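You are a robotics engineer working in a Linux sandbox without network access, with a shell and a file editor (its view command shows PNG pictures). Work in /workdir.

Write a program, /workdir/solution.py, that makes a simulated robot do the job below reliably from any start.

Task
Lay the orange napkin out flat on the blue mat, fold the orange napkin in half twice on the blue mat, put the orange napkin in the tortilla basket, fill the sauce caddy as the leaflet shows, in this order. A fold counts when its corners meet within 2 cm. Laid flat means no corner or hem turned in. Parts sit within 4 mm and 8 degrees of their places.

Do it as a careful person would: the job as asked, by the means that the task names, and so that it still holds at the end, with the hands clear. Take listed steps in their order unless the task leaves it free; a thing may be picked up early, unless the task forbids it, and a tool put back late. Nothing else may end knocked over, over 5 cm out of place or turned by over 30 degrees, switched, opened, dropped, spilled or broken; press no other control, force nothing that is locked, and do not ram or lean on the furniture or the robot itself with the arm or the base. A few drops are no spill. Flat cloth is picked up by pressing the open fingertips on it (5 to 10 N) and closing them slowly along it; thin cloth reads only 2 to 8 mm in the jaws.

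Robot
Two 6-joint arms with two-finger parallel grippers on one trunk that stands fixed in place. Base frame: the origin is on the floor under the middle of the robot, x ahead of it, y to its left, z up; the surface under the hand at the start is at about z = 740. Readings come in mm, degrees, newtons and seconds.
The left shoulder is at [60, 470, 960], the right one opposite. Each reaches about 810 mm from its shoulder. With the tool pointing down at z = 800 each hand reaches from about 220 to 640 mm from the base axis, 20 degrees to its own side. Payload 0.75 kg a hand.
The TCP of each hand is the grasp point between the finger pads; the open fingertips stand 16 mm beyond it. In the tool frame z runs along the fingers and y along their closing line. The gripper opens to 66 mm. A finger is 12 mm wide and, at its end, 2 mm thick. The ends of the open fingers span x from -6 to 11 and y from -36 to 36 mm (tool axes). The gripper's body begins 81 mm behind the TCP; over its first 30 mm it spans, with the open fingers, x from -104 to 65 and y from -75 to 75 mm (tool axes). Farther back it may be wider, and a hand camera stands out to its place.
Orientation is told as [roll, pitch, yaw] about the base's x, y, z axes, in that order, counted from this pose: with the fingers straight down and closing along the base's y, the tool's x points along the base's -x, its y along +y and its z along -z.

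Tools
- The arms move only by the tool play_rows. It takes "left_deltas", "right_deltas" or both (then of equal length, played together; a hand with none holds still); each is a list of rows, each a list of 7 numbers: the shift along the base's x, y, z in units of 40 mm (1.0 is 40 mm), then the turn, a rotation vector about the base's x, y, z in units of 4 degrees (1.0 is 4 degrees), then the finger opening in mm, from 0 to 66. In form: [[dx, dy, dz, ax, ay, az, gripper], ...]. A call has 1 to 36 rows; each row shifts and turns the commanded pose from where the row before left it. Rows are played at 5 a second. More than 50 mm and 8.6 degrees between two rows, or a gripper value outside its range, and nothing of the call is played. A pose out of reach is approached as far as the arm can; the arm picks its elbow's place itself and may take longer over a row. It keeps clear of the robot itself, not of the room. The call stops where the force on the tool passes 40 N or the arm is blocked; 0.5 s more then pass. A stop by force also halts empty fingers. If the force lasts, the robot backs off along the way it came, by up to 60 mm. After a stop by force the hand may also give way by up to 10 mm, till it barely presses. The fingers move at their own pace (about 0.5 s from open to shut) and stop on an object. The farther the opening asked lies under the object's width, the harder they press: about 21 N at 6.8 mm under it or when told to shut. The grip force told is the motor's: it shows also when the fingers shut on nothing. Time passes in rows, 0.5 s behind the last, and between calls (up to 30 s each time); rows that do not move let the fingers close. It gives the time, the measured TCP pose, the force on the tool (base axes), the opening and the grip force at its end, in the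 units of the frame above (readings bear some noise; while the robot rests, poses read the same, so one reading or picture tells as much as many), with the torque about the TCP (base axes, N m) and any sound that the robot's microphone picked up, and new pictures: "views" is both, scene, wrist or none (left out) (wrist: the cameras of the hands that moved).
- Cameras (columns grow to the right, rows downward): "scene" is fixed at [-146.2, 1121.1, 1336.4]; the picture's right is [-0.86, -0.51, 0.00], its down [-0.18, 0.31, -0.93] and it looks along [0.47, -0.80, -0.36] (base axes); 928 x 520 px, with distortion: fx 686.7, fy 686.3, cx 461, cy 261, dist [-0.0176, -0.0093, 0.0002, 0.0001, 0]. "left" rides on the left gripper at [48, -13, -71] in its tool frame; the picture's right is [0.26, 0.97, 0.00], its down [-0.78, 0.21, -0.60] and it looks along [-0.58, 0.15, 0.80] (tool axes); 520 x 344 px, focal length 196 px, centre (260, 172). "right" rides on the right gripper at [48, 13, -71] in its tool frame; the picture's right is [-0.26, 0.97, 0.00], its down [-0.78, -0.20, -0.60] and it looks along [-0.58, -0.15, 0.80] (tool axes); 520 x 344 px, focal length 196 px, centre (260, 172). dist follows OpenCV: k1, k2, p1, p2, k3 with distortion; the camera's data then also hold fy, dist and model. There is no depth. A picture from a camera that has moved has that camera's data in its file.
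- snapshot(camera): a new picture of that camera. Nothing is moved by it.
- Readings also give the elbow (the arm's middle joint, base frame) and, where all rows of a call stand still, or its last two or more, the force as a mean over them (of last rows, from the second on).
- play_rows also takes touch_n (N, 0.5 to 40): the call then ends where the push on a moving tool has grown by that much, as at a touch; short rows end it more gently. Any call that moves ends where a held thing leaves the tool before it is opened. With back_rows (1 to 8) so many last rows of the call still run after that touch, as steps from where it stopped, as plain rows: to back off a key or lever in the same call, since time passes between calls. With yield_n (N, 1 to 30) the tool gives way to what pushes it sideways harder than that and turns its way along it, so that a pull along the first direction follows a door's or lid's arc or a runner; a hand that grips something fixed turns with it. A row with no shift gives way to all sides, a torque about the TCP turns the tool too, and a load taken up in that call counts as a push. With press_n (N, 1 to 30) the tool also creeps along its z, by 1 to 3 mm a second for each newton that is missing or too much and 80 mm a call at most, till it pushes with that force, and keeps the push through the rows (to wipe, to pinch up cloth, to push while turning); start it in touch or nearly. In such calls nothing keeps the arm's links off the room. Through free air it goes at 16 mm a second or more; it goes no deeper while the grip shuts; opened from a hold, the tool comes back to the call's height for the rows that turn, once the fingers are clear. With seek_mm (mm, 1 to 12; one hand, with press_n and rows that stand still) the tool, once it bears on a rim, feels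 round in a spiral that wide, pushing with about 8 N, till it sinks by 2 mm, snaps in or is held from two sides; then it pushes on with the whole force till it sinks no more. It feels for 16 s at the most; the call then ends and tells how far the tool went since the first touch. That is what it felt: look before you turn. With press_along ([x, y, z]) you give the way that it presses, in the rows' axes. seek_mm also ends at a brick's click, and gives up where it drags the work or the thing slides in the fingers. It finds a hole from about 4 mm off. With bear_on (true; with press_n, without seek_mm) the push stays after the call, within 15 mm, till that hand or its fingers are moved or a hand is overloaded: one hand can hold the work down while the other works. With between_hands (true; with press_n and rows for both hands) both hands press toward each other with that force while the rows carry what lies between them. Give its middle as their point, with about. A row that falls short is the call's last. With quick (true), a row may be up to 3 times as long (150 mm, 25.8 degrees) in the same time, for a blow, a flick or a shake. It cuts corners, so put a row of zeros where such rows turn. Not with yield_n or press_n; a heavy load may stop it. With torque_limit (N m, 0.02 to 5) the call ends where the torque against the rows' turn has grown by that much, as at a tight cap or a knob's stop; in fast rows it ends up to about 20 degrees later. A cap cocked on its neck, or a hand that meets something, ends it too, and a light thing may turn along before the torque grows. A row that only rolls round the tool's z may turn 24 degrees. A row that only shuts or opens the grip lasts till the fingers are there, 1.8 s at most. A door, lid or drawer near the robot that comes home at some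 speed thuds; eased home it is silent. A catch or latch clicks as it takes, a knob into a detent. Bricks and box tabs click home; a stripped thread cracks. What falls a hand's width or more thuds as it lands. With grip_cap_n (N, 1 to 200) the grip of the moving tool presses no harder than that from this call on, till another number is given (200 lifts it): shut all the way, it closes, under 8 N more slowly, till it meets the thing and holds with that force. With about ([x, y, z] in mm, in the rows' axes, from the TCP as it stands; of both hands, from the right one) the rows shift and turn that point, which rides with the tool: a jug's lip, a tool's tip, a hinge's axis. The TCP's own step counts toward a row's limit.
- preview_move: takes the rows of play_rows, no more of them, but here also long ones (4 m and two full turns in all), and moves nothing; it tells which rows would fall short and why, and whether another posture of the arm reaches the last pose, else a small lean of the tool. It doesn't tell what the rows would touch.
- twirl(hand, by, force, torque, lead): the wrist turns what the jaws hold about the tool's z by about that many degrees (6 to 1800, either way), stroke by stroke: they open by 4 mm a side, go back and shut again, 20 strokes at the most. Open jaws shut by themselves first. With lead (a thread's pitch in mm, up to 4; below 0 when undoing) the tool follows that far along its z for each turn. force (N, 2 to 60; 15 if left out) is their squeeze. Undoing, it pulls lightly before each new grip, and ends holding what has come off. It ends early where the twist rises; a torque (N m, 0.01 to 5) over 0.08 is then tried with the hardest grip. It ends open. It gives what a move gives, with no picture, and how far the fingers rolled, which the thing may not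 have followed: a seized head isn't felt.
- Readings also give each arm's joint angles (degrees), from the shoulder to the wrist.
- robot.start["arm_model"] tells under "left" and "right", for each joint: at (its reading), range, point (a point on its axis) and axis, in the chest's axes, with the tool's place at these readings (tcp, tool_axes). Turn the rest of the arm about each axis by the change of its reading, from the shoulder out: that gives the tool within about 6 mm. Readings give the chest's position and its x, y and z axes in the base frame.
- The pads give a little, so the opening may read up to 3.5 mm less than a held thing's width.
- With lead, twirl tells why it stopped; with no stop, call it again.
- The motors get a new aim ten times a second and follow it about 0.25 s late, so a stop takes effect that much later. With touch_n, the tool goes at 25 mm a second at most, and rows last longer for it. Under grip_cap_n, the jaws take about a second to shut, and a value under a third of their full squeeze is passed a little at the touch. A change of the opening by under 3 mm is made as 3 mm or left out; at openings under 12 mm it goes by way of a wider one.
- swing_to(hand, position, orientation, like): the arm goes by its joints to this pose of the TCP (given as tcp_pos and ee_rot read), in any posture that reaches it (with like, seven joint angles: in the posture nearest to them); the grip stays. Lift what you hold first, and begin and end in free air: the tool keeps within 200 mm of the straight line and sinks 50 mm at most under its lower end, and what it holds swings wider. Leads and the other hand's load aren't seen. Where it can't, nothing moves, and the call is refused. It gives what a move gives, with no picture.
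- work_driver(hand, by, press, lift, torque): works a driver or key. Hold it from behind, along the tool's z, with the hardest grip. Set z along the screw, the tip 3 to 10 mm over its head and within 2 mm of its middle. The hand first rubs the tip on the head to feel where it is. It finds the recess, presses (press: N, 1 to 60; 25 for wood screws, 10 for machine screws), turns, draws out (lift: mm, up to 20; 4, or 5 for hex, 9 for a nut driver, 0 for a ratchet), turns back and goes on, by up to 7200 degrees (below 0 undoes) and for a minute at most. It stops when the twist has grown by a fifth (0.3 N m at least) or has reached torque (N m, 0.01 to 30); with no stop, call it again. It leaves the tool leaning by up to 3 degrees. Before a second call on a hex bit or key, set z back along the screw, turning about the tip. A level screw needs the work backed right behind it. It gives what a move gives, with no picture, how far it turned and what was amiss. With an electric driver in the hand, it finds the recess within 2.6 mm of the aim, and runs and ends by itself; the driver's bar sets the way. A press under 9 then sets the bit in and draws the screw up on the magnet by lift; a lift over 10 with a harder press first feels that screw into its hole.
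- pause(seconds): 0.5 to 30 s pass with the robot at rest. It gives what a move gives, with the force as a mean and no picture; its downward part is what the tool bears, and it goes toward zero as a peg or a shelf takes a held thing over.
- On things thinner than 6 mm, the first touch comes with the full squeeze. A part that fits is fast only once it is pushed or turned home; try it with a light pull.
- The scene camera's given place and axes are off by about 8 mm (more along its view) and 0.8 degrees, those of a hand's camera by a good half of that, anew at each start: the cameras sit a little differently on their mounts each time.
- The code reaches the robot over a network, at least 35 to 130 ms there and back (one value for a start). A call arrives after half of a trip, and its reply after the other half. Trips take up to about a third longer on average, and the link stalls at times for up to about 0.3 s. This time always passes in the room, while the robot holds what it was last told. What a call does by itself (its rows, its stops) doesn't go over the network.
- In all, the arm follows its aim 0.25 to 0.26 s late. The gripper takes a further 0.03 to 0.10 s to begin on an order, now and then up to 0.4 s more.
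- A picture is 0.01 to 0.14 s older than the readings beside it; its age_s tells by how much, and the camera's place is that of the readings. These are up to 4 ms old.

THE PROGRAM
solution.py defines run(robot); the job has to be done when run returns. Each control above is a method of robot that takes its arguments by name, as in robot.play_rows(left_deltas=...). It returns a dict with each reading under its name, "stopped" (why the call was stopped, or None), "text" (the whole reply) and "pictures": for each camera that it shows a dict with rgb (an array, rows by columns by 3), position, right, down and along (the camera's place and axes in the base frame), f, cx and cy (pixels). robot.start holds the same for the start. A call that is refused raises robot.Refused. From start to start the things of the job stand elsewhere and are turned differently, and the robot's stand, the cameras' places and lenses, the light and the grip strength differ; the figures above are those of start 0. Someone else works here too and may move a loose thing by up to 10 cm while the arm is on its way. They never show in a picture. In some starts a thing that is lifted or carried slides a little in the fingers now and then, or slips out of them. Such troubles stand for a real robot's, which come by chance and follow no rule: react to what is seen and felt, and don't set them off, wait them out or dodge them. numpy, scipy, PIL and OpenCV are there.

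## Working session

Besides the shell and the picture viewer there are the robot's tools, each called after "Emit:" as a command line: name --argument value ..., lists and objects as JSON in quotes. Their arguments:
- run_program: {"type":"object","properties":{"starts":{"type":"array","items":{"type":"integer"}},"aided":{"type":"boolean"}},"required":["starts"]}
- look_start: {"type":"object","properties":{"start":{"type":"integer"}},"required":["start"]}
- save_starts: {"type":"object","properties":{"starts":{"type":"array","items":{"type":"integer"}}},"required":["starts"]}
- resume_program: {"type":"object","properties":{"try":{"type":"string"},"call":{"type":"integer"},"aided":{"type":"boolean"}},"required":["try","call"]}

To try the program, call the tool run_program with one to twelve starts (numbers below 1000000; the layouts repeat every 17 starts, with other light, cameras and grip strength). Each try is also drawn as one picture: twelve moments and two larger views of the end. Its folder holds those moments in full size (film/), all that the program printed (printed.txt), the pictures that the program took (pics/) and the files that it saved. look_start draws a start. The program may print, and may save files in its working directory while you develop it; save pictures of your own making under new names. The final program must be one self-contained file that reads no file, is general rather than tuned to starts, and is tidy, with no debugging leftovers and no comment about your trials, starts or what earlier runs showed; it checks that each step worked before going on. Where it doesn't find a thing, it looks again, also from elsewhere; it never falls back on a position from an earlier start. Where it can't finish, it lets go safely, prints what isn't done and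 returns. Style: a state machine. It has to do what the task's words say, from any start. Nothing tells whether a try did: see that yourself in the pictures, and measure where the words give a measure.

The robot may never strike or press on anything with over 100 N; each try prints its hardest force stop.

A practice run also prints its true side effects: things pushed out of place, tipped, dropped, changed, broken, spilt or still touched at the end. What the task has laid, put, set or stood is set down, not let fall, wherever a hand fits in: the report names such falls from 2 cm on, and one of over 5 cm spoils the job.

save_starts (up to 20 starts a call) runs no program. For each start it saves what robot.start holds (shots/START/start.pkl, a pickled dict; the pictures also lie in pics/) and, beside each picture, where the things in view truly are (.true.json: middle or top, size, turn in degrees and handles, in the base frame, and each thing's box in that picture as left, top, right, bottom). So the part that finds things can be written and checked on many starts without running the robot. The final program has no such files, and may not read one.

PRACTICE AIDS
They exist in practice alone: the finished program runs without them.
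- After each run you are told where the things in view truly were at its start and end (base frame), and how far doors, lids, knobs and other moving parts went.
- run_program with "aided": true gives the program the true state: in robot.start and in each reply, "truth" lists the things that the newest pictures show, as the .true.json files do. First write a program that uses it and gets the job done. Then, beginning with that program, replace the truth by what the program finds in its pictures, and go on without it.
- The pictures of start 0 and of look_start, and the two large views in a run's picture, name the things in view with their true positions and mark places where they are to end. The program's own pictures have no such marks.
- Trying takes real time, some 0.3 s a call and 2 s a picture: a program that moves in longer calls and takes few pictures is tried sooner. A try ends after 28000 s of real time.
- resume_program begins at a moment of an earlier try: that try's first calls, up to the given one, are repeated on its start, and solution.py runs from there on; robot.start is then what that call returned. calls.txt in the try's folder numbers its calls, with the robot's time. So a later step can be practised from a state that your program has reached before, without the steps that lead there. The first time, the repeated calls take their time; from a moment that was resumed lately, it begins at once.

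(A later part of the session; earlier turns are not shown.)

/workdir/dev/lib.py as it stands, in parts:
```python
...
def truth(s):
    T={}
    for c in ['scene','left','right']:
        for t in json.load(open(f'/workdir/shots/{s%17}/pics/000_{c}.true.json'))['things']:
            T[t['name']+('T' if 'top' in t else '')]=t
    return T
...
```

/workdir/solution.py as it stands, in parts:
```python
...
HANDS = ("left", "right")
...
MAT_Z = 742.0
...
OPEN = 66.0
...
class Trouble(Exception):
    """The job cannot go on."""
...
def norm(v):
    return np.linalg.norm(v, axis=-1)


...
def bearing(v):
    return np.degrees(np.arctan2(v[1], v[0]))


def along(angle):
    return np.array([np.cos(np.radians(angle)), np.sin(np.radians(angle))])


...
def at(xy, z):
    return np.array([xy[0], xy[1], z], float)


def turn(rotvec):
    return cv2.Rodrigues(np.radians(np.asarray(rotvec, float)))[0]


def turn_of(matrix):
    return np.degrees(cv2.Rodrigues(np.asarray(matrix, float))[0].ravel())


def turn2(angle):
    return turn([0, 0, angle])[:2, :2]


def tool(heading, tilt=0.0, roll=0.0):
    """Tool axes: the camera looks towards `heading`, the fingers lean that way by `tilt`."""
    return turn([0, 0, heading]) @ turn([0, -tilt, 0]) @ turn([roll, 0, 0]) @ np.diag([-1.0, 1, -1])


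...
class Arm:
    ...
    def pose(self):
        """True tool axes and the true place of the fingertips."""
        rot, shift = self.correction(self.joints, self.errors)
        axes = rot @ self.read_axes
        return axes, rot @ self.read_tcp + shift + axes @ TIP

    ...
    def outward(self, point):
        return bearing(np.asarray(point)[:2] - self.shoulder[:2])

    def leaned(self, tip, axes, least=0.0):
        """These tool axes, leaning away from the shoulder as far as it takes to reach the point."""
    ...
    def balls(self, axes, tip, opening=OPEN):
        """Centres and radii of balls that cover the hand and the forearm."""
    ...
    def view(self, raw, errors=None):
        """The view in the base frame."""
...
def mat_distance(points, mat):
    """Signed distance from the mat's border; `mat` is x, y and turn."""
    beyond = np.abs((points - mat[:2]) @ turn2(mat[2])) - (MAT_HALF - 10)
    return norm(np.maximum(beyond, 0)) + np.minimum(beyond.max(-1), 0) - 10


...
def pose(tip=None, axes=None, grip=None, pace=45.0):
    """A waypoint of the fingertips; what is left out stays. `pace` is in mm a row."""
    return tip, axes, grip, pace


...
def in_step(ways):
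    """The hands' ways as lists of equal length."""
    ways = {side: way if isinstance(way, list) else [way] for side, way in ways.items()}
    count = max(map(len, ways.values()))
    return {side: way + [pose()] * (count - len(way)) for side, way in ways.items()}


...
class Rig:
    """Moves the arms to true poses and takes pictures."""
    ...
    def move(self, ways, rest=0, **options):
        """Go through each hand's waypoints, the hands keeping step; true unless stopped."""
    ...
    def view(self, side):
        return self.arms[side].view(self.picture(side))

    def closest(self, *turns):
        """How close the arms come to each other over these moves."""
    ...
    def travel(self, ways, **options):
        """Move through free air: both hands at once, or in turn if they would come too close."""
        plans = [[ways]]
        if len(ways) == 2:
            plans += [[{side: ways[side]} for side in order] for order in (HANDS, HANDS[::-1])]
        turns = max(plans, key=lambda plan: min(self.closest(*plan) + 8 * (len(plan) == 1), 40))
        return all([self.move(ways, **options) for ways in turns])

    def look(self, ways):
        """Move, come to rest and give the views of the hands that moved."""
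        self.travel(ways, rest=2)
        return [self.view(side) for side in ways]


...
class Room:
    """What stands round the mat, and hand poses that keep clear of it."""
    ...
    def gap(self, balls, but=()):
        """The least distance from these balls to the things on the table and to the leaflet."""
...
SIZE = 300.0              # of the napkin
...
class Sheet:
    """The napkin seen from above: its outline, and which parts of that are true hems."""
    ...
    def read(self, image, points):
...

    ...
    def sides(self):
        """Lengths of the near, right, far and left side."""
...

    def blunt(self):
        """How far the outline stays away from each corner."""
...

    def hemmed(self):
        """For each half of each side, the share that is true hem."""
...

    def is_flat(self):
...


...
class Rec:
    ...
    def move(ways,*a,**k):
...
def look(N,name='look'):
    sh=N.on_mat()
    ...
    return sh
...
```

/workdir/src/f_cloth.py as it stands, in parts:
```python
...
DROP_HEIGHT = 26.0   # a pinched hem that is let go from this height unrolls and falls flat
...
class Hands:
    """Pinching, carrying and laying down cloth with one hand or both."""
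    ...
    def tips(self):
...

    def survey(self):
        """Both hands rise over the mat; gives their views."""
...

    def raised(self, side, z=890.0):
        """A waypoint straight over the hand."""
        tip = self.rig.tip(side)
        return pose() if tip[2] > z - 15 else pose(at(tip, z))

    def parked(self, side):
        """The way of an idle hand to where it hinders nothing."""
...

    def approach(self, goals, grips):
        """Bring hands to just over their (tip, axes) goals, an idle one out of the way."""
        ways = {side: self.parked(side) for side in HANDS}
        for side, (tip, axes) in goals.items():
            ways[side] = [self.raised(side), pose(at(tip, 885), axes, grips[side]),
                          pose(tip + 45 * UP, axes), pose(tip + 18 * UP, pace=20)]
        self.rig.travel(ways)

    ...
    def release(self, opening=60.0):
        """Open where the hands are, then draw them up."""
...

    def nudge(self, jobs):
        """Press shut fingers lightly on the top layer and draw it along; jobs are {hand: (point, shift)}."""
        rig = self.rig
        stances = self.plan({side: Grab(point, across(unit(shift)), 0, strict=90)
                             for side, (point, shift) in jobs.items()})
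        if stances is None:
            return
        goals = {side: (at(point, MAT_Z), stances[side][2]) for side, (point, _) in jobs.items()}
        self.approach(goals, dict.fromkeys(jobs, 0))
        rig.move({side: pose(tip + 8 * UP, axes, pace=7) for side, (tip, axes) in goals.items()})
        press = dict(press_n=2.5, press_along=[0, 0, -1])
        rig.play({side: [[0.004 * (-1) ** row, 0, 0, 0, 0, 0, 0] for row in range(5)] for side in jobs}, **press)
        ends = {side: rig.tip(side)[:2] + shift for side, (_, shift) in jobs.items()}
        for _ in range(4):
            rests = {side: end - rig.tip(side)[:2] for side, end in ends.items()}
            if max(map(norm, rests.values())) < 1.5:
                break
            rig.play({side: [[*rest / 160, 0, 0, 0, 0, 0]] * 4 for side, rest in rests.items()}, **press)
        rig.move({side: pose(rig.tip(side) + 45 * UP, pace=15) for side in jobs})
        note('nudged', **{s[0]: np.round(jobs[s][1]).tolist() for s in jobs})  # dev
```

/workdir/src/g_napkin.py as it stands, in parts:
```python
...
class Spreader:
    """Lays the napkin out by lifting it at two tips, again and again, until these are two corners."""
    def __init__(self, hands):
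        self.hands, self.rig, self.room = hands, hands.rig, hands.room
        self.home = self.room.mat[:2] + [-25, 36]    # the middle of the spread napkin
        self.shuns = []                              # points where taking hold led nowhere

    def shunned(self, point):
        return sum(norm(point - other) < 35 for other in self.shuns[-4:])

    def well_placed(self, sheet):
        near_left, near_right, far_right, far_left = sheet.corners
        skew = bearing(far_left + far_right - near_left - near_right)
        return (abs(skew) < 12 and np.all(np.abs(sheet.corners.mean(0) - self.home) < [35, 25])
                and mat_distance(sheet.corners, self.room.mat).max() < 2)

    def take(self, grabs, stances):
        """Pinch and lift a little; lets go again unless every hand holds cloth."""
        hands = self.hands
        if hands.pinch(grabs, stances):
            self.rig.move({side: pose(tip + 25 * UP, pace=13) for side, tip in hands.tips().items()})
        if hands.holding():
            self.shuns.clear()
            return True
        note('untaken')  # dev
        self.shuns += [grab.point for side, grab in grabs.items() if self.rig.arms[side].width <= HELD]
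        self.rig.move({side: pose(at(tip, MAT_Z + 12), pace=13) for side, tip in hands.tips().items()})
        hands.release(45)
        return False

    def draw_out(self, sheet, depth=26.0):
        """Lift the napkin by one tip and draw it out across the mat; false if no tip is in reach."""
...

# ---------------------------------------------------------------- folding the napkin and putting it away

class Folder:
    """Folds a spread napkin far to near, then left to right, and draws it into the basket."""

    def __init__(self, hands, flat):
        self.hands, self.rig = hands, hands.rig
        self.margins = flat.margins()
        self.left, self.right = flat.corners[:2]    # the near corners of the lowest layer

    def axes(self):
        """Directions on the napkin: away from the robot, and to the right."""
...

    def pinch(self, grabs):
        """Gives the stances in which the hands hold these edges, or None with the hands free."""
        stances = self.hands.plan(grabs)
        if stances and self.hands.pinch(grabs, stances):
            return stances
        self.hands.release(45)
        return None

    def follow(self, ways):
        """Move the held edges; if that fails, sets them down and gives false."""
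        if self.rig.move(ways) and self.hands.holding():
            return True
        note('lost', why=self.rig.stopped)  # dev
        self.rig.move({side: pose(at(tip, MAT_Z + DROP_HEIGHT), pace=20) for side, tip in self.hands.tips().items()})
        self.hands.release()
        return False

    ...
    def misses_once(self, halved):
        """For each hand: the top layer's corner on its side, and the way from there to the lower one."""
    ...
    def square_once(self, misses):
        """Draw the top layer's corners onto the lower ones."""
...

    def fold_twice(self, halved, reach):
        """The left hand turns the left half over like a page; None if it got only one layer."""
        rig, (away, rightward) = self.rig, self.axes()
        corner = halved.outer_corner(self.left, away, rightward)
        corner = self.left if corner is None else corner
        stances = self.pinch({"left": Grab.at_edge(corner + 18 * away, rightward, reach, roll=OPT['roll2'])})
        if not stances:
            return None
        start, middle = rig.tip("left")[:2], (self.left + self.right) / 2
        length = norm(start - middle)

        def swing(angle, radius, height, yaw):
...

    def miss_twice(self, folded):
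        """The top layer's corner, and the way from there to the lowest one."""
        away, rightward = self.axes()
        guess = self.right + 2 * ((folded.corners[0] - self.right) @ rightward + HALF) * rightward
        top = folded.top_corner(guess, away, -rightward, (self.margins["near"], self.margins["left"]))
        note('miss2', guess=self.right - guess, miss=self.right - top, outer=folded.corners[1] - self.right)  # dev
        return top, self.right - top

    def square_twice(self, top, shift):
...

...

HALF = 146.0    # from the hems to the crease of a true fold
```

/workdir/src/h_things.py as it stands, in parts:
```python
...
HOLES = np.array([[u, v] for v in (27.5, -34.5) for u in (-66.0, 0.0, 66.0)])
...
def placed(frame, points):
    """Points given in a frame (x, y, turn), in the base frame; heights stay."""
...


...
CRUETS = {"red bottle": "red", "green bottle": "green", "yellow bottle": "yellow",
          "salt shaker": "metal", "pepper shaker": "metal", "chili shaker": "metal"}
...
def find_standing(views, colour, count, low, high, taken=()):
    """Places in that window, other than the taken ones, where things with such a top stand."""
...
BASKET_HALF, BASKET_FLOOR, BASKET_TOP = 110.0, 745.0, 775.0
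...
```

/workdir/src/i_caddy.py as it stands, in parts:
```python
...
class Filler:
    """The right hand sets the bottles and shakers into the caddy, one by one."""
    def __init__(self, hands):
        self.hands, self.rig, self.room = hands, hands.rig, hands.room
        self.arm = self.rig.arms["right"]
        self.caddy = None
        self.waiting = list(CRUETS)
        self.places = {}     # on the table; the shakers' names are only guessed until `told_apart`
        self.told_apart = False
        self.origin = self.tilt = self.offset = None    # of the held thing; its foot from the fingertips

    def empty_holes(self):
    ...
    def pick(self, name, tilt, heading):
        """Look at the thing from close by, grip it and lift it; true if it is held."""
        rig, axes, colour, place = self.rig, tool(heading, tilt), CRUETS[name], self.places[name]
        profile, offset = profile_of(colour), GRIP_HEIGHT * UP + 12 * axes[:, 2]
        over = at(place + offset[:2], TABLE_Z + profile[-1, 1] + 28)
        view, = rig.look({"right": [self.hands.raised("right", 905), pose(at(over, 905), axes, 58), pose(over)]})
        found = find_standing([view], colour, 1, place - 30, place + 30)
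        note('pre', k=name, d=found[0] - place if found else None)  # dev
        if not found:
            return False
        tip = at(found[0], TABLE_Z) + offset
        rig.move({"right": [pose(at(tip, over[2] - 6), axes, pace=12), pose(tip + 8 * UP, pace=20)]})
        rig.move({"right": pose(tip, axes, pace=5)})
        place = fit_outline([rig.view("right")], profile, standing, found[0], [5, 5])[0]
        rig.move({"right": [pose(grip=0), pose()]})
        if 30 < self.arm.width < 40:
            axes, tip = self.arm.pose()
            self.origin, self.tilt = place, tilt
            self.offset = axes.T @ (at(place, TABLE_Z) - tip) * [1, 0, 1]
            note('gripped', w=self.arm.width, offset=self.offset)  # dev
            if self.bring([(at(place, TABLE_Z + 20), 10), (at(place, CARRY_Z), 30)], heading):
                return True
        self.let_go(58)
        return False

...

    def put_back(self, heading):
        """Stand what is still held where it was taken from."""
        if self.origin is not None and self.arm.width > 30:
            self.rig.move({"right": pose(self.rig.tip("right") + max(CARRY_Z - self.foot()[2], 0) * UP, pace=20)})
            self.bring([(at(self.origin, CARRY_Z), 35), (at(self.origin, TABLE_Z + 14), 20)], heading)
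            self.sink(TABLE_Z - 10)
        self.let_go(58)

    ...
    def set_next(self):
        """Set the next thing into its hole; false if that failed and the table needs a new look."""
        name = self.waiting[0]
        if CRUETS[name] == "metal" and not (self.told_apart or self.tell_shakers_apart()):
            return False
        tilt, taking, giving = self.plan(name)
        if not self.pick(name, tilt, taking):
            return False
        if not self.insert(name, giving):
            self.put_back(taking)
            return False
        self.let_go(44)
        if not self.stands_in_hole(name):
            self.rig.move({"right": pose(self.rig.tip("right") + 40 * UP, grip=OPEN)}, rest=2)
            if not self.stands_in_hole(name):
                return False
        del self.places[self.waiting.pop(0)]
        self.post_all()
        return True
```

View /workdir/start0/pics/000_scene.png

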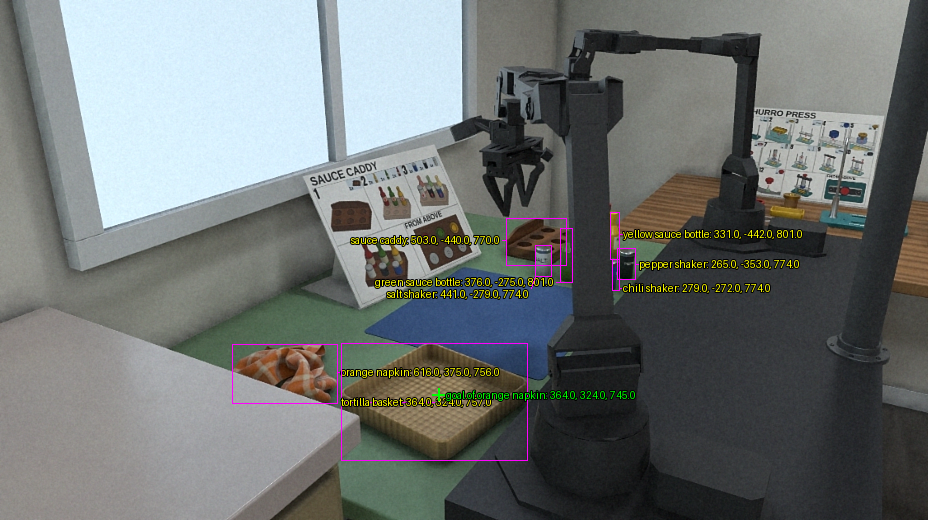

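```bash
cd /workdir; cat > src/m_job.py <<'EOF'


# ---------------------------------------------------------------- the job

STEPS = ("lay the napkin out flat", "fold the napkin in half twice", "put the napkin in the basket",
         "fill the sauce caddy")
# Spots to look at for the napkin and the basket, and other places from which to look for the rest.
SPOTS = np.array([(630, 300), (370, 340), (520, 450), (680, 100), (290, 150), (450, -350)], float)
SHIFTS = [(0, 0, 0), (30, 45, -15), (-20, -50, 10)]


class Job:
    """A state machine: each state does one step or one check, and gives the next state."""

    # How often each state may be entered.
    LIMITS = {"calibrate": 3, "look_around": 3, "spread": 45, "fold_once": 8, "check_halved": 30,
              "fold_twice": 12, "check_folded": 24, "put_away": 8, "check_basket": 12,
              "take_stock": 14, "fill": 22, "check_caddy": 3}

    def __init__(self, robot):
        self.robot, self.rig = robot, Rig(robot)
        self.hands = self.spreader = self.folder = self.filler = None
        self.napkin = self.basket = None    # as they were last seen
        self.done = 0                       # how many of the STEPS
        self.visits = dict.fromkeys(self.LIMITS, 0)
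        self.repeats = 0                    # how often the state has followed on itself

    def run(self, state=None):
        state = state or self.calibrate
        try:
            while state:
                name = state.__name__
                state = enter(self, state)  # dev
                name = state.__name__  # dev
                self.visits[name] += 1
                if self.visits[name] > self.LIMITS[name]:
                    raise Trouble(f"too many tries at '{name.replace('_', ' ')}'")
                following = state()
                self.repeats = self.repeats + 1 if following == state else 0
                state = following
        except (Trouble, self.robot.Refused) as trouble:
            self.give_up(trouble)

    def give_up(self, trouble):
        """Set down what is held, lift the hands and tell what is left."""
        try:
            if self.hands:
                self.hands.set_down()
                self.filler.put_back()
                self.hands.withdraw()
        except self.robot.Refused as refusal:
            print(f"The hands could not be withdrawn: {refusal}")
        print(f"Stopped: {trouble}. Not done: {'; '.join(STEPS[self.done:])}.")
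        if self.done == 3:
            print(f"Not in the caddy: {', '.join(self.filler.waiting) or 'unknown'}.")

    # ------------------------------------------------------------ finding things

    def on_mat(self):
        self.napkin = Sheet(self.hands.survey(), self.hands.room.mat, half=300)
        note('look', st=self.st, area=self.napkin.area / 900, **(dict(sides=self.napkin.sides(), blunt=self.napkin.blunt(), hem=self.napkin.hemmed()) if self.napkin.area > 15000 else {}))  # dev
        return self.napkin

    def find_napkin(self):
        """The napkin, on the mat or anywhere round it."""
        napkin = self.on_mat()
        if napkin.area and self.spreader.lies_on_mat(napkin):
            return napkin
        for spot in [napkin.middle, *SPOTS] if napkin.area else SPOTS:
            for _ in range(2):
                napkin = Sheet([self.hands.look_at(spot)], spot, half=220, z=MAT_Z + 8)
                note('heap', area=napkin.area / 900)  # dev
                if not napkin.area or norm(napkin.middle - spot) < 70:
                    break
                spot = napkin.middle
            if napkin.area:
                return napkin
        raise Trouble("the napkin is not to be seen")

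    def find_basket(self):
        """Look for the basket from more and more places; true once it is found."""
        views = []
        for spot in [SPOTS[1] if self.basket is None else self.basket[:2], *SPOTS[:5]]:
            views.append(self.hands.look_at(spot))
            basket = find_basket(views)
            if basket is not None:
                self.basket = basket
                self.hands.room.posts["basket"] = basket_posts(basket)
                note('basket', at=basket)  # dev
                return True
        return False

    # ------------------------------------------------------------ the states

    def calibrate(self):
        mat = survey(self.rig, lift=25 * self.repeats)
        if mat is None:
            return self.calibrate
        self.hands = Hands(self.rig, Room(self.rig.arms, mat))
        self.spreader, self.filler = Spreader(self.hands), Filler(self.hands)
        note('cal', mat=mat, _arms={h: a.errors for h, a in self.rig.arms.items()})  # dev
        return self.look_around

    def look_around(self):
        """Learn what stands round the mat, so as to keep clear of it."""
        if not self.filler.take_stock(SHIFTS[self.repeats]) and self.repeats < 2:
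            return self.look_around
        if not self.find_basket():
            raise Trouble("the basket is not to be seen")
        return self.spread

    def spread(self):
        self.done = 0
        napkin = self.find_napkin()
        if napkin.is_flat() and self.spreader.well_placed(napkin):
            self.done, self.folder = 1, Folder(self.hands, napkin)
            return self.fold_once
        if not self.spreader.improve(napkin):
            raise Trouble("the napkin is out of reach")
        return self.spread

    def fold_once(self):
        return self.check_halved if self.folder.fold_once(self.napkin) else self.spread

    def check_halved(self):
        """Measure the first fold, and draw its corners together if they are not."""
        napkin = self.on_mat()
        if not self.folder.covers(napkin, 2):
            return self.spread
        misses = self.folder.misses_once(napkin)
        if max(norm(shift) for _, shift in misses.values()) < 5 + 2 * self.repeats:
            return self.fold_twice
        if self.repeats == 3:
            return self.spread
        self.folder.square_once(misses)
        return self.check_halved

    def fold_twice(self):
        return self.check_folded if self.folder.fold_twice(self.napkin) else self.check_halved

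    def check_folded(self):
        """Measure the second fold, and draw its corners together if they are not."""
        napkin = self.on_mat()
        if not self.folder.covers(napkin, 1):
            return self.spread
        top, shift = self.folder.miss_twice(napkin)
        if norm(shift) < 5 + 2 * self.repeats:
            self.done = 2
            return self.put_away
        if self.repeats == 3:
            return self.spread
        self.folder.square_twice(top, shift)
        return self.check_folded

    def put_away(self):
        if not self.find_basket():
            raise Trouble("the basket is not to be seen")
        return self.check_basket if self.folder.put_away(self.napkin, self.basket) else self.check_folded

    def check_basket(self):
        """The napkin must lie in the basket, still folded."""
        napkin = Sheet([self.hands.look_at(self.basket[:2], back=0)], self.basket, half=180, z=BASKET_FLOOR + 4)
        note('inbasket', area=napkin.area / 900, **(dict(sides=napkin.sides(), blunt=napkin.blunt(), off=(napkin.corners - self.basket[:2]) @ turn2(self.basket[2])) if napkin.area else {}))  # dev
        if not lies_folded_in(napkin, self.basket):
            return self.spread
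        self.done = 3
        return self.take_stock

    def take_stock(self):
        self.hands.rig.move({"left": self.hands.parked("left")})
        found = self.filler.take_stock(SHIFTS[self.repeats % len(SHIFTS)])
        return self.fill if found else self.take_stock

    def fill(self):
        if not self.filler.set_next():
            return self.take_stock
        return self.fill if self.filler.waiting else self.check_caddy

    def check_caddy(self):
        if not self.filler.all_stand(SHIFTS[self.repeats]):
            return self.check_caddy
        self.done = 4
        self.hands.withdraw()
        print("Done: the napkin lies folded in the basket and the caddy is filled.")
        return None


def run(robot):
    Job(robot).run()
EOF
python3 - <<'EOF'
import re
def sub(f,a,b,n=1):
    s=open(f).read(); assert s.count(a)>=1,(f,a); open(f,'w').write(s.replace(a,b) if n==0 else s.replace(a,b,n))
F='/workdir/src/f_cloth.py'
sub(F,'''    def raised(self, side, z=890.0):''','''    def look_at(self, spot, back=150.0):
        """The view of the nearer hand from so far short of a spot on the table."""
        side = "left" if spot[1] > self.room.mat[1] else "right"
        arm, ways = self.rig.arms[side], {s: self.parked(s) for s in HANDS}
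        heading, back = arm.outward(spot), min(back, norm(spot - arm.shoulder[:2]) - 270)
        tilt = max(bearing([330, back + 48]) - 41, -22)
        ways[side][1] = pose(at(spot - back * along(heading), 985), tool(heading, tilt), OPEN)
        self.rig.travel(ways, rest=2)
        return self.rig.view(side)

    def raised(self, side, z=890.0):''')
sub(F,'''    def approach(self, goals, grips):''','''    def withdraw(self):
        self.rig.travel({side: self.parked(side) for side in HANDS})

    def approach(self, goals, grips):''')
sub(F,'''    def nudge(self, jobs):''','''    def set_down(self, height=16.0, opening=50.0):
        """Lower what is held to that height and let go of it."""
        if self.headings:
            self.rig.move({side: pose(at(tip, MAT_Z + height), pace=20) for side, tip in self.tips().items()})
            self.release(opening)

    def nudge(self, jobs):''')
G='/workdir/src/g_napkin.py'
sub(G,'''        self.shuns = []                              # points where taking hold led nowhere
''','''        self.shuns = []                              # points where taking hold led nowhere
        self.stalls = 0                              # two-handed lifts in a row that left it doubled

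    def improve(self, sheet):
        """Lift the napkin and lay it down once more; false if no part of it is in reach."""
        self.stalls = self.stalls + 1 if sheet.area < 0.6 * SIZE ** 2 else 0
        if self.lies_on_mat(sheet) and self.stalls <= 3 and self.spread(sheet):
            return True
        self.stalls = 0
        return self.draw_out(sheet)

    def lies_on_mat(self, sheet):
        return mat_distance(sheet.middle, self.room.mat) < 20
''')
sub(G,'''        self.rig.move({side: pose(at(tip, MAT_Z + 12), pace=13) for side, tip in hands.tips().items()})
        hands.release(45)
''','''        hands.set_down(12, 45)
''')
sub(G,'''        self.rig.move({side: pose(at(tip, MAT_Z + DROP_HEIGHT), pace=20) for side, tip in self.hands.tips().items()})
        self.hands.release()
''','''        self.hands.set_down(DROP_HEIGHT, 60)
''')
sub(G,'''        self.left, self.right = flat.corners[:2]    # the near corners of the lowest layer
''','''        self.left, self.right = flat.corners[:2]    # the near corners of the lowest layer
        self.reach = OPT['reach2']                  # into the doubled edge, for the second fold
''')
sub(G,'''    def pinch(self, grabs):
        """Gives the stances''','''    def covers(self, sheet, quarters):
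        """Whether the napkin lies where it should, about as large as so many quarters of it."""
        if not 0.82 < sheet.area / (quarters * HALF ** 2) < 1.25:
            return False
        away, rightward = self.axes()
        square = np.array([[0, -quarters], [0, 0], [1, 0], [1, -quarters]]) * HALF
        return norm(sheet.corners - self.right - square @ [away, rightward]).max() < 36

    def pinch(self, grabs):
        """Gives the stances''')
sub(G,'''    def fold_twice(self, halved, reach):
        """The left hand turns the left half over like a page; None if it got only one layer."""
        rig, (away, rightward) = self.rig, self.axes()
''','''    def fold_twice(self, halved):
        """The left hand turns the left half over like a page; false if it has not got both layers."""
        rig, (away, rightward), reach = self.rig, self.axes(), self.reach
        self.reach = min(reach + 6, 42)
''')
s=open(G).read(); a=s.index('    def fold_twice'); b=s.index('    def miss_twice'); s=s[:a]+s[a:b].replace('return None','return False')+s[b:]
s=s.replace('''

HALF = 146.0    # from the hems to the crease of a true fold
''','''

def lies_folded_in(sheet, basket):
    return (0.82 < sheet.area / HALF ** 2 < 1.25 and np.abs(sheet.sides() - HALF).max() < 18
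            and np.abs((sheet.corners - basket[:2]) @ turn2(basket[2])).max() < BASKET_HALF)
''').replace('''folding the napkin and putting it away

class''','''folding the napkin and putting it away

HALF = 146.0    # from the hems to the crease of a true fold


class''')
open(G,'w').write(s)
H='/workdir/src/h_things.py'
open(H,'a').write('''

def basket_posts(basket):
    """Rows of x, y, radius and top that cover the basket's rim."""
    steps = np.linspace(-1, 1, 15)
    rim = [(BASKET_HALF - 5) * np.array(point) for step in steps
           for point in ((step, 1), (step, -1), (1, step), (-1, step))]
    return [[x, y, 6, BASKET_TOP] for x, y in placed(basket, rim)]
''')
I='/workdir/src/i_caddy.py'
sub(I,'''        self.origin = self.tilt = self.offset = None    # of the held thing; its foot from the fingertips
''','''        # Of the held thing: where and at which heading it was taken, and its foot from the fingertips.
        self.origin = self.heading = self.tilt = self.offset = None
''')
sub(I,'''self.origin, self.tilt = place, tilt''','''self.origin, self.heading, self.tilt = place, heading, tilt''')
sub(I,'''    def put_back(self, heading):
        """Stand what is still held where it was taken from."""
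        if self.origin is not None and self.arm.width > 30:
''','''    def put_back(self):
        """Stand what is still held where it was taken from."""
        if self.origin is None:
            return
        if self.arm.width > 30:
''')
sub(I,'''TABLE_Z + 14), 20)], heading)''','''TABLE_Z + 14), 20)], self.heading)''')
sub(I,'''self.put_back(taking)''','''self.put_back()''')
open(I,'a').write('''
    def all_stand(self, shift):
        """A last look at the caddy: true if every thing stands in its hole."""
        heading = self.arm.outward(self.caddy)
        tip = at(self.caddy[:2] - 90 * along(heading), 990) + shift
        views = self.rig.look({"right": [self.hands.raised("right", 905), pose(tip, tool(heading, -12), OPEN)]})
        found = [find_standing(views, colour, 1, hole - 20, hole + 20)
                 for colour, hole in zip(CRUETS.values(), placed(self.caddy, HOLES))]
        note('allstand', d=[(f[0] - h).round().tolist() if f else None for f, h in zip(found, placed(self.caddy, HOLES))])  # dev
        return all(found)
''')
EOF
cat > src/z_dev.py <<'EOF'


# ======== development harness ========
import pickle, os, time, sys, re, traceback, io, zlib, glob
class Rec:
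    def __init__(s, robot):
        globals()['REC']=s; s._r=robot; s.start=robot.start; s.Refused=robot.Refused; s.truth={}; s.n=0; s.f=open('log.pkl','wb'); s.txt=open('dev.txt','w',buffering=1); s.t=0
        s.num=int(re.search(r'start(\d+)',os.getcwd()).group(1)); s.keep('start',{},robot.start)
    def keep(s,name,k,r):
        for t in r.get('truth',[]) or []: s.truth[t['name']+('T' if 'top' in t else '')]=t
        q=dict(r); q['pictures']={c:dict(p,rgb=cv2.imencode('.jpg',p['rgb'][...,::-1],[cv2.IMWRITE_JPEG_QUALITY,98,cv2.IMWRITE_JPEG_SAMPLING_FACTOR,cv2.IMWRITE_JPEG_SAMPLING_FACTOR_444])[1].tobytes()) for c,p in (r.get('pictures') or {}).items()}
        s.put(name,k,q)
    def put(s,name,k,q): pickle.dump((s.n,name,k,q),s.f); s.f.flush()
    def say(s,*a): print(*a,file=s.txt)
    def mark(s,name,**k): s.put('mark',dict(k,name=name),{}); s.say('==',name,' '.join('%s=%s'%(a,str(np.round(b,1).tolist() if isinstance(b,(np.ndarray,float)) else b).replace(' ','')) for a,b in k.items() if not a.startswith('_')),s.state() if name in('look','inbasket','heap','over1','over2','over3','mid3') else '')
    def state(s):
        n=s.truth.get('orange napkin')
        if not n: return ''
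        c=np.array(n['own_corners']); D=norm(c[:,None,:2]-c[None,:,:2])
        return 'C%s P%s o%s'%(str(c.astype(int).tolist()).replace(' ',''),str(np.sort(D[np.triu_indices(4,1)]).round().astype(int).tolist()).replace(' ',''),n['lies_open'])
    def corners(s): return np.array(s.truth['orange napkin']['own_corners'])
    def __getattr__(s,name):
        def f(**k):
            t=time.time(); r=getattr(s._r,name)(**k); s.n+=1; s.keep(name,k,r); s.t=r.get('t') or s.t
            n=[x for x in r.get('truth',[]) or [] if 'napkin' in x['name']]
            s.say(s.n,name[:5],'w%.0f'%(time.time()-t),'t',r.get('t'),{a:b for a,b in k.items() if 'deltas' not in a and a!='views'} or '',r.get('stopped') or '',*re.findall(r'(\w+) hand out of reach.*?\((.*?;.*?)\)',r.get('text','')),
                  *['%s %s %s F%s w%s'%(h[0],np.round(r[h+'_tcp_pos']).astype(int),np.round(r[h+'_ee_rot']).astype(int),np.round(r[h+'_force']).astype(int),r[h+'_gripper_width']) for h in HANDS if h+'_deltas' in k and h+'_tcp_pos' in r],
                  'C %s %s'%(str(np.array(n[0]['own_corners'],int).tolist()).replace(' ',''),n[0]['lies_open']) if n else '', r.get('sound') or '')
            return r
        return f
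def note(name,**k): REC.mark(name,**k)
class _P(pickle.Pickler):
    def persistent_id(s,o):
        if o is globals().get('REC'): return 'robot'
        if isinstance(o,type) and o.__name__ in ('Job','Rig','Arm','Room','Hands','Spreader','Folder','Filler','Sheet','View','Grab'): return 'cls:'+o.__name__
class _U(pickle.Unpickler):
    def persistent_load(s,p): return globals().get('REC') if p=='robot' else globals()[p[4:]]
def thaw(b): return _U(io.BytesIO(zlib.decompress(b))).load()
def redirect(job,name): return name
def enter(job,state):
    globals()['JOB']=job
    name=redirect(job,state.__name__); job.st=name
    keep=job.rig.reply; job.rig.reply={k:v for k,v in keep.items() if k!='pictures'}
    nap=job.napkin
    if name not in('fold_once','fold_twice','put_away'): job.napkin=None
    b=io.BytesIO(); _P(b).dump(job); job.napkin=nap
    note('state',s=name,n=REC.n,t=REC.t,_job=zlib.compress(b.getvalue(),1))
    return getattr(job,name)
_move=Rig.move
def _watched(rig,ways,*a,**k):
    job=globals().get('JOB')
    if not job or not job.hands: return _move(rig,ways,*a,**k)
    room=job.hands.room; W=in_step(ways); P={s:x.pose() for s,x in rig.arms.items()}; gr=999; ga=rig.closest(ways)
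    but=job.filler.waiting[0] if job.st=='fill' and job.filler.waiting else None
    for n in range(max(map(len,W.values()))):
        Q=dict(P)
        for s,w in W.items(): Q[s]=(P[s][0] if w[n][1] is None else w[n][1],P[s][1] if w[n][0] is None else np.array(w[n][0],float)); Q[s]=(rig.arms[s].leaned(Q[s][1],Q[s][0]),Q[s][1])
        for u in np.linspace(0,1,7)[1:]:
            for s in W: gr=min(gr,room.gap(rig.arms[s].balls(turn(turn_of(Q[s][0]@P[s][0].T)*u)@P[s][0],P[s][1]+(Q[s][1]-P[s][1])*u,40),but))
        P=Q
    if ga<15 or gr<3: REC.say('   !! gap arms %.0f room %.0f'%(ga,gr))
    r=_move(rig,ways,*a,**k)
    e={s[0]:np.round(rig.tip(s)-P[s][1],1).tolist() for s in W if norm(rig.tip(s)-P[s][1])>5}
    if e: REC.say('   miss',e)
    return r
Rig.move=_watched
def resume(robot,src,call):
    "the job of an earlier try as it was at that call"
    L=[]; f=open(glob.glob(f'/workdir/runs/{src}')[0]+'/log.pkl','rb')
    while True:
        try: L.append(pickle.load(f))
        except Exception: break
    k=[k for n,name,k,r in L if name=='mark' and k['name']=='state' and n==call][-1]
    st=dict(L[0][3]); st.update({a:v for a,v in robot.start.items() if a!='arm_model'}); robot.start=st
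    robot=Rec(robot); job=thaw(k['_job'])
    robot.mark('cal',mat=job.hands.room.mat,_arms={h:a.errors for h,a in job.rig.arms.items()})
    robot.run=int(re.search(r'/(\d+)_start',os.getcwd()).group(1))
    return job,getattr(job,k['s'])
EOF
cat > dev/build.sh <<'EOF'
#!/bin/bash
# build.sh [experiment file] : dev build;  build.sh final : clean build
cd /workdir
if [ "$1" == final ]; then cat src/[a-y]_*.py | grep -v '# dev$' > solution.py; grep -n 'OPT\|note(' solution.py | grep -v 'def note\|\.note(' ; else cat src/[a-y]_*.py src/z_dev.py $1 > solution.py; fi
python3 -m py_compile solution.py && wc -l solution.py
EOF
cat > dev/f1.py <<'EOF'
def redirect(job,name):
    if name=='spread':
        job.redo=getattr(job,'redo',0)+(job.st not in('spread','look_around'))
        if job.redo>1 or job.done>=2 or REC.t>300 or job.visits['spread']>=11: print('napkin left',job.st,REC.t,REC.state()); return 'take_stock'
    if name in('fold_once','put_away','take_stock') : print(name,job.visits['spread'],REC.t,REC.state())
    if name=='fold_twice' and job.visits[name]>=3: return 'take_stock'
    if name=='take_stock' and job.visits[name]>=4: raise Trouble('enough')
    return name
def run(robot):
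    global OPT
    robot=Rec(robot); v=robot.num
    OPT=dict(shake=v%2,still1=v//2%2,roll2=(8,14)[v//4%2],reach2=(28,36)[v%2],reach3=(25,35)[v//2%2],h3=(65,95)[v%3==0]); robot.say(OPT)
    Job(robot).run()
EOF
dev/build.sh dev/f1.py; python3 -m pyflakes solution.py 2>&1 | head; grep -n "start\b\|^== \(look\|f1\|f2\|flat\)" runs/018_start8/dev.txt | cut -c1-200 | tail -5; ls runs | tr '\n' ' '
```

```text
2320 solution.py
python3.13: No module named pyflakes
002_start0 003_start1 003_start13 003_start7 003_start9 004_start0 004_start1 004_start10 004_start11 004_start2 004_start3 004_start4 004_start5 004_start8 004_start9 005_start0 005_start1 005_start10 005_start11 005_start2 005_start3 005_start4 005_start5 005_start6 005_start7 005_start8 005_start9 006_start8 007_start8 008_start8 009_start8 010_start8 011_start8 012_start8 013_start8 014_start8 015_start8 016_start8 017_start8 018_start0 018_start1 018_start12 018_start13 018_start14 018_start15 018_start2 018_start3 018_start4 018_start5 018_start6 018_start7 019_start8 020_start8 021_start8 022_start8 023_start8 024_start0 024_start1 024_start11 024_start2 024_start4 024_start6 024_start7 024_start9 grep: runs/018_start8/dev.txt: No such file or directory
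```

```bash
cd /workdir; grep "^==" runs/020_start8/dev.txt | cut -c1-230; echo; grep "^==" runs/023_start8/dev.txt | cut -c1-230; echo; for s in 0 1 2 3 4 5 6 7 12 13 14 15; do echo $s $(grep "^==" runs/018_start$s/dev.txt | cut -d' ' -f2 | tr '\n' ' '); done
```

```text
== cal {'mat': [434.4, -23.0, -0.1]} C[[574,139,750],[285,137,743],[291,-138,754],[573,-157,743]] P[275,283,289,296,396,412] o0.95
== look {'area': 94.5, 'sides': [285.2, 290.5, 292.9, 291.1], 'blunt': [1.4, 9.1, 4.9, 1.2], 'hem': [1.0, 0.8, 1.0, 1.0, 0.9, 0.8, 1.0, 1.0], 'flat': True, 'placed': True} C[[574,139,750],[285,137,743],[291,-138,754],[573,-157,743
== pinch {'lerr': [2.0, -1.3, 5.0], 'rerr': [6.3, 0.9, 3.3], 'lroll': 1.0, 'rroll': -1.7, 'lw': 1.3, 'rw': 0.0} C[[574,136,754],[291,140,743],[294,-145,753],[582,-155,742]] P[283,285,288,291,397,414] o0.97
== lifted {'ltip': [567.4, 133.4, 752.8], 'rtip': [570.7, -143.6, 749.7], 'lw': 1.3, 'rw': 0.0} C[[570,140,759],[291,140,743],[294,-145,753],[580,-156,743]] P[279,285,286,296,397,414] o0.96
== lowered {} C[[576,136,763],[292,140,743],[294,-145,753],[580,-156,743]] P[284,285,286,292,398,413] o0.97
== released {'ltip': [572.7, 129.2, 788.0], 'rtip': [578.7, -138.1, 784.6], 'lw': 49.7, 'rw': 50.0} C[[582,135,752],[292,140,743],[294,-145,753],[580,-156,743]] P[285,286,290,291,402,413] o0.97
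== pressed {'l': [565.5, 125.1, 746.6], 'r': [562.3, -146.3, 744.6]} C[[583,136,751],[292,140,743],[294,-145,753],[580,-156,743]] P[285,286,291,292,403,413] o0.97
== drag {'l': [8.2, -5.6, 0.3], 'r': [8.7, 5.7, -0.1]} C[[591,129,750],[297,141,743],[293,-152,750],[588,-150,743]] P[279,293,294,295,410,412] o0.96
== drag {'l': [9.3, -5.7, 0.5], 'r': [9.7, 5.6, 0.2]} C[[591,129,750],[298,141,743],[293,-152,750],[588,-150,743]] P[279,293,293,295,410,411] o0.96
== drag {'l': [17.4, 6.7, -0.8], 'r': [12.4, 3.0, 0.1]} C[[595,129,743],[298,141,743],[294,-152,749],[590,-151,743]] P[280,293,296,297,412,413] o0.96
== drag {'l': [17.6, 6.7, -0.9], 'r': [14.4, 1.5, -0.1]} C[[595,129,743],[298,141,743],[296,-153,749],[592,-153,743]] P[282,294,296,297,411,416] o0.97
== nudged {} C[[591,133,747],[298,141,743],[297,-153,750],[591,-157,743]] P[290,293,294,294,410,418] o0.97
== ironed {'ltip': [581.4, 132.0, 779.6], 'rtip': [582.5, -159.4, 778.1], 'lw': 0.0, 'rw': 0.0} C[[591,133,747],[298,141,743],[297,-153,750],[591,-157,743]] P[290,293,294,294,410,418] o0.97
== look {'area': 97.9, 'sides': [296.8, 299.3, 291.4, 298.4], 'blunt': [0.6, 4.0, 2.2, 2.6], 'hem': [1.0, 1.0, 1.0, 1.0, 1.0, 1.0, 1.0, 1.0], 'flat': True, 'placed': True} C[[591,133,747],[298,141,743],[297,-153,750],[591,-157,743
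== pinch {'lerr': [1.7, 1.0, 5.6], 'rerr': [3.1, 1.7, 4.1], 'lroll': -2.4, 'rroll': -3.3, 'lw': 1.3, 'rw': 1.4} C[[591,132,754],[309,137,743],[315,-159,749],[589,-146,742]] P[274,278,282,296,398,401] o0.97
== lifted {'ltip': [582.6, 131.1, 750.4], 'rtip': [581.4, -145.0, 752.0], 'lw': 1.3, 'rw': 1.4} C[[585,137,757],[309,136,743],[316,-159,750],[582,-151,748]] P[266,276,288,295,396,400] o0.96
== over {'ltip': [331.9, 128.0, 770.9], 'rtip': [327.1, -136.3, 772.8], 'lw': 1.3, 'rw': 1.4} C[[335,129,780],[309,136,743],[316,-159,750],[328,-143,770]] P[20,27,272,280,289,295] o0.46
== open {'ltip': [331.2, 128.2, 770.1], 'rtip': [326.1, -136.6, 771.6], 'lw': 59.7, 'rw': 60.0} C[[305,137,743],[309,136,743],[316,-159,750],[317,-146,753]] P[4,13,282,283,295,296] o0.48
== up {'ltip': [330.4, 128.8, 815.6], 'rtip': [325.3, -135.4, 819.1], 'lw': 59.7, 'rw': 60.0} C[[305,137,743],[309,136,743],[316,-159,750],[317,-146,753]] P[4,13,282,283,295,296] o0.48
== f1 {'area': 48.5, 'sides': [299.0, 145.0, 297.0, 145.0], 'blunt': [2.7, 10.6, 1.2, 4.0], 'hem': [1.0, 1.0, 1.0, 1.0, 0.6, 1.0, 0.6, 1.0], 'flat': False, 'placed': True} C[[305,137,743],[309,136,743],[316,-159,750],[317,-146,753
== pressed {'l': [333.9, 119.3, 745.1], 'r': [330.4, -129.7, 744.5]} C[[305,136,743],[309,136,743],[318,-158,752],[318,-144,754]] P[4,14,280,280,294,294] o0.48
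== drag {'l': [0.2, -0.5, -0.0], 'r': [-2.3, -1.1, -0.0]} C[[305,136,743],[308,136,743],[316,-159,749],[315,-146,754]] P[3,13,282,282,295,295] o0.49
== drag {'l': [-5.7, 0.3, -0.2], 'r': [-6.2, -1.7, 0.2]} C[[300,136,743],[308,136,743],[316,-159,748],[311,-146,754]] P[8,14,282,282,295,295] o0.5
== drag {'l': [-10.6, 0.7, -0.2], 'r': [-10.2, -0.5, 0.1]} C[[294,135,743],[308,136,742],[316,-159,748],[307,-145,754]] P[14,17,280,281,295,295] o0.51
== nudged {} C[[290,136,743],[309,136,743],[316,-159,747],[301,-147,751]] P[19,19,283,283,295,296] o0.53
== ironed {'ltip': [312.7, 123.1, 786.1], 'rtip': [309.4, -130.9, 787.9], 'lw': 0.0, 'rw': 0.0} C[[290,136,743],[309,136,743],[316,-159,747],[301,-147,751]] P[19,19,283,283,295,296] o0.53
== f1j {'area': 51.9, 'sides': [299.0, 159.0, 297.0, 155.0], 'blunt': [1.6, 11.1, 5.1, 1.3], 'hem': [1.0, 1.0, 1.0, 1.0, 0.0, 0.0, 1.0, 1.0], 'flat': False, 'placed': False} C[[290,136,743],[309,136,743],[316,-159,747],[301,-147,7

== cal {'mat': [434.4, -23.0, -0.1]} C[[305,137,743],[309,136,743],[316,-159,750],[317,-146,753]] P[4,13,282,283,295,296] o0.48
== half {'c': [[303.9, 141.5], [301.9, -157.5], [448.9, -157.5], [448.9, 139.5]]} C[[305,137,743],[309,136,743],[316,-159,750],[317,-146,753]] P[4,13,282,283,295,296] o0.48
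== pinch {'rerr': [0.8, -4.5, 2.3], 'rroll': 8.0, 'rw': 7.8} C[[300,132,743],[308,136,743],[319,-149,750],[322,-143,751]] P[7,9,276,279,282,285] o0.49
== lifted {'rtip': [321.0, -143.4, 779.4], 'rw': 2.0} C[[287,123,743],[308,136,743],[320,-146,786],[322,-146,786]] P[2,25,271,271,282,282] o0.5
== mid {'ltip': [341.6, 331.9, 1015.2], 'rtip': [412.4, -3.7, 795.8], 'lw': 65.7, 'rw': 2.0} C[[287,122,743],[308,136,743],[412,-2,803],[415,-5,802]] P[4,25,173,176,177,180] o0.37
== over {'rtip': [323.1, 112.5, 767.8], 'rw': 2.0} C[[287,123,743],[308,136,743],[322,109,774],[324,110,774]] P[2,25,30,31,38,39] o0.26
== open {'rtip': [322.4, 110.8, 765.0], 'rw': 60.0} C[[286,122,743],[308,136,743],[320,126,761],[318,139,765]] P[10,13,16,26,34,36] o0.27
== up {} C[[286,122,743],[308,136,743],[319,127,749],[317,140,743]] P[10,13,14,26,33,36] o0.28
== f2 {'area': 26.9, 'sides': [161.2, 153.4, 154.4, 158.1], 'blunt': [20.2, 11.0, 3.9, 16.0], 'hem': [0.0, 0.0, 0.6, 0.0, 0.2, 0.0, 0.6, 0.3], 'flat': False, 'placed': False} C[[286,122,743],[308,136,743],[319,127,749],[317,140,74
== pinch {'lerr': [-4.0, 4.1, 3.8], 'lroll': 10.1, 'lw': 5.4} C[[286,122,743],[308,136,743],[318,127,749],[317,140,743]] P[10,13,13,26,32,36] o0.27
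== lifted {'ltip': [428.4, 79.4, 765.4], 'lw': 1.6} C[[286,122,743],[308,136,743],[319,128,748],[317,140,743]] P[10,12,14,26,34,36] o0.28
== mid {'ltip': [421.0, 188.7, 808.8], 'rtip': [337.7, -331.6, 1006.1], 'lw': 1.6, 'rw': 66.0} C[[292,119,743],[308,133,743],[364,148,748],[347,152,743]] P[17,21,43,58,64,78] o0.19
== over {'ltip': [368.7, 373.3, 767.9], 'lw': 1.6} C[[298,155,743],[318,143,743],[415,252,749],[444,262,754]] P[23,31,146,152,173,181] o0.3
== open {'ltip': [366.9, 373.8, 767.0], 'lw': 45.8} C[[298,156,743],[319,144,743],[417,252,749],[445,262,754]] P[24,30,146,153,173,181] o0.29
== end {} C[[298,156,743],[319,144,743],[417,252,749],[445,262,754]] P[24,30,146,153,173,181] o0.29

0 cal heap one look two taut down look two taut down look two taut down look two taut down look pinched over f1 f1j pinched over f2 jogy f2j pinched3 hung down3 end
1 cal heap one look two taut down look two taut down look two taut down look two taut down look two look two look
2 cal heap one look two taut down look two taut down look two taut down look two look two look two look
3 cal heap one look two taut down look two look two look two taut down look two taut down look two taut down look
4 cal heap one look two taut down look two taut down look two taut down look two look two taut down look two look
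5 cal heap one look two taut down look two look two taut down look two look two taut down look two taut down look
6 cal heap one look two taut down look two look two taut down look two taut down look two taut down look two taut down look pinched over f1 f1j pinched over f2 jogy f2j pinched3 hung down3 end
7 cal heap one look two taut down look two look two taut down look two look two taut down look two taut down look
12 cal heap one look two taut down look two taut down look two look two taut down look
13 cal heap one look two taut down look two taut down look two taut down look two look two taut down look two taut down look
14 cal heap one look two taut down look two taut down look two taut down look two taut down look two look
15 cal heap one look two taut down look two taut down look two taut down look pinched over f1 f1j pinched over f2 jogy f2j pinched3 hung down3 end
```

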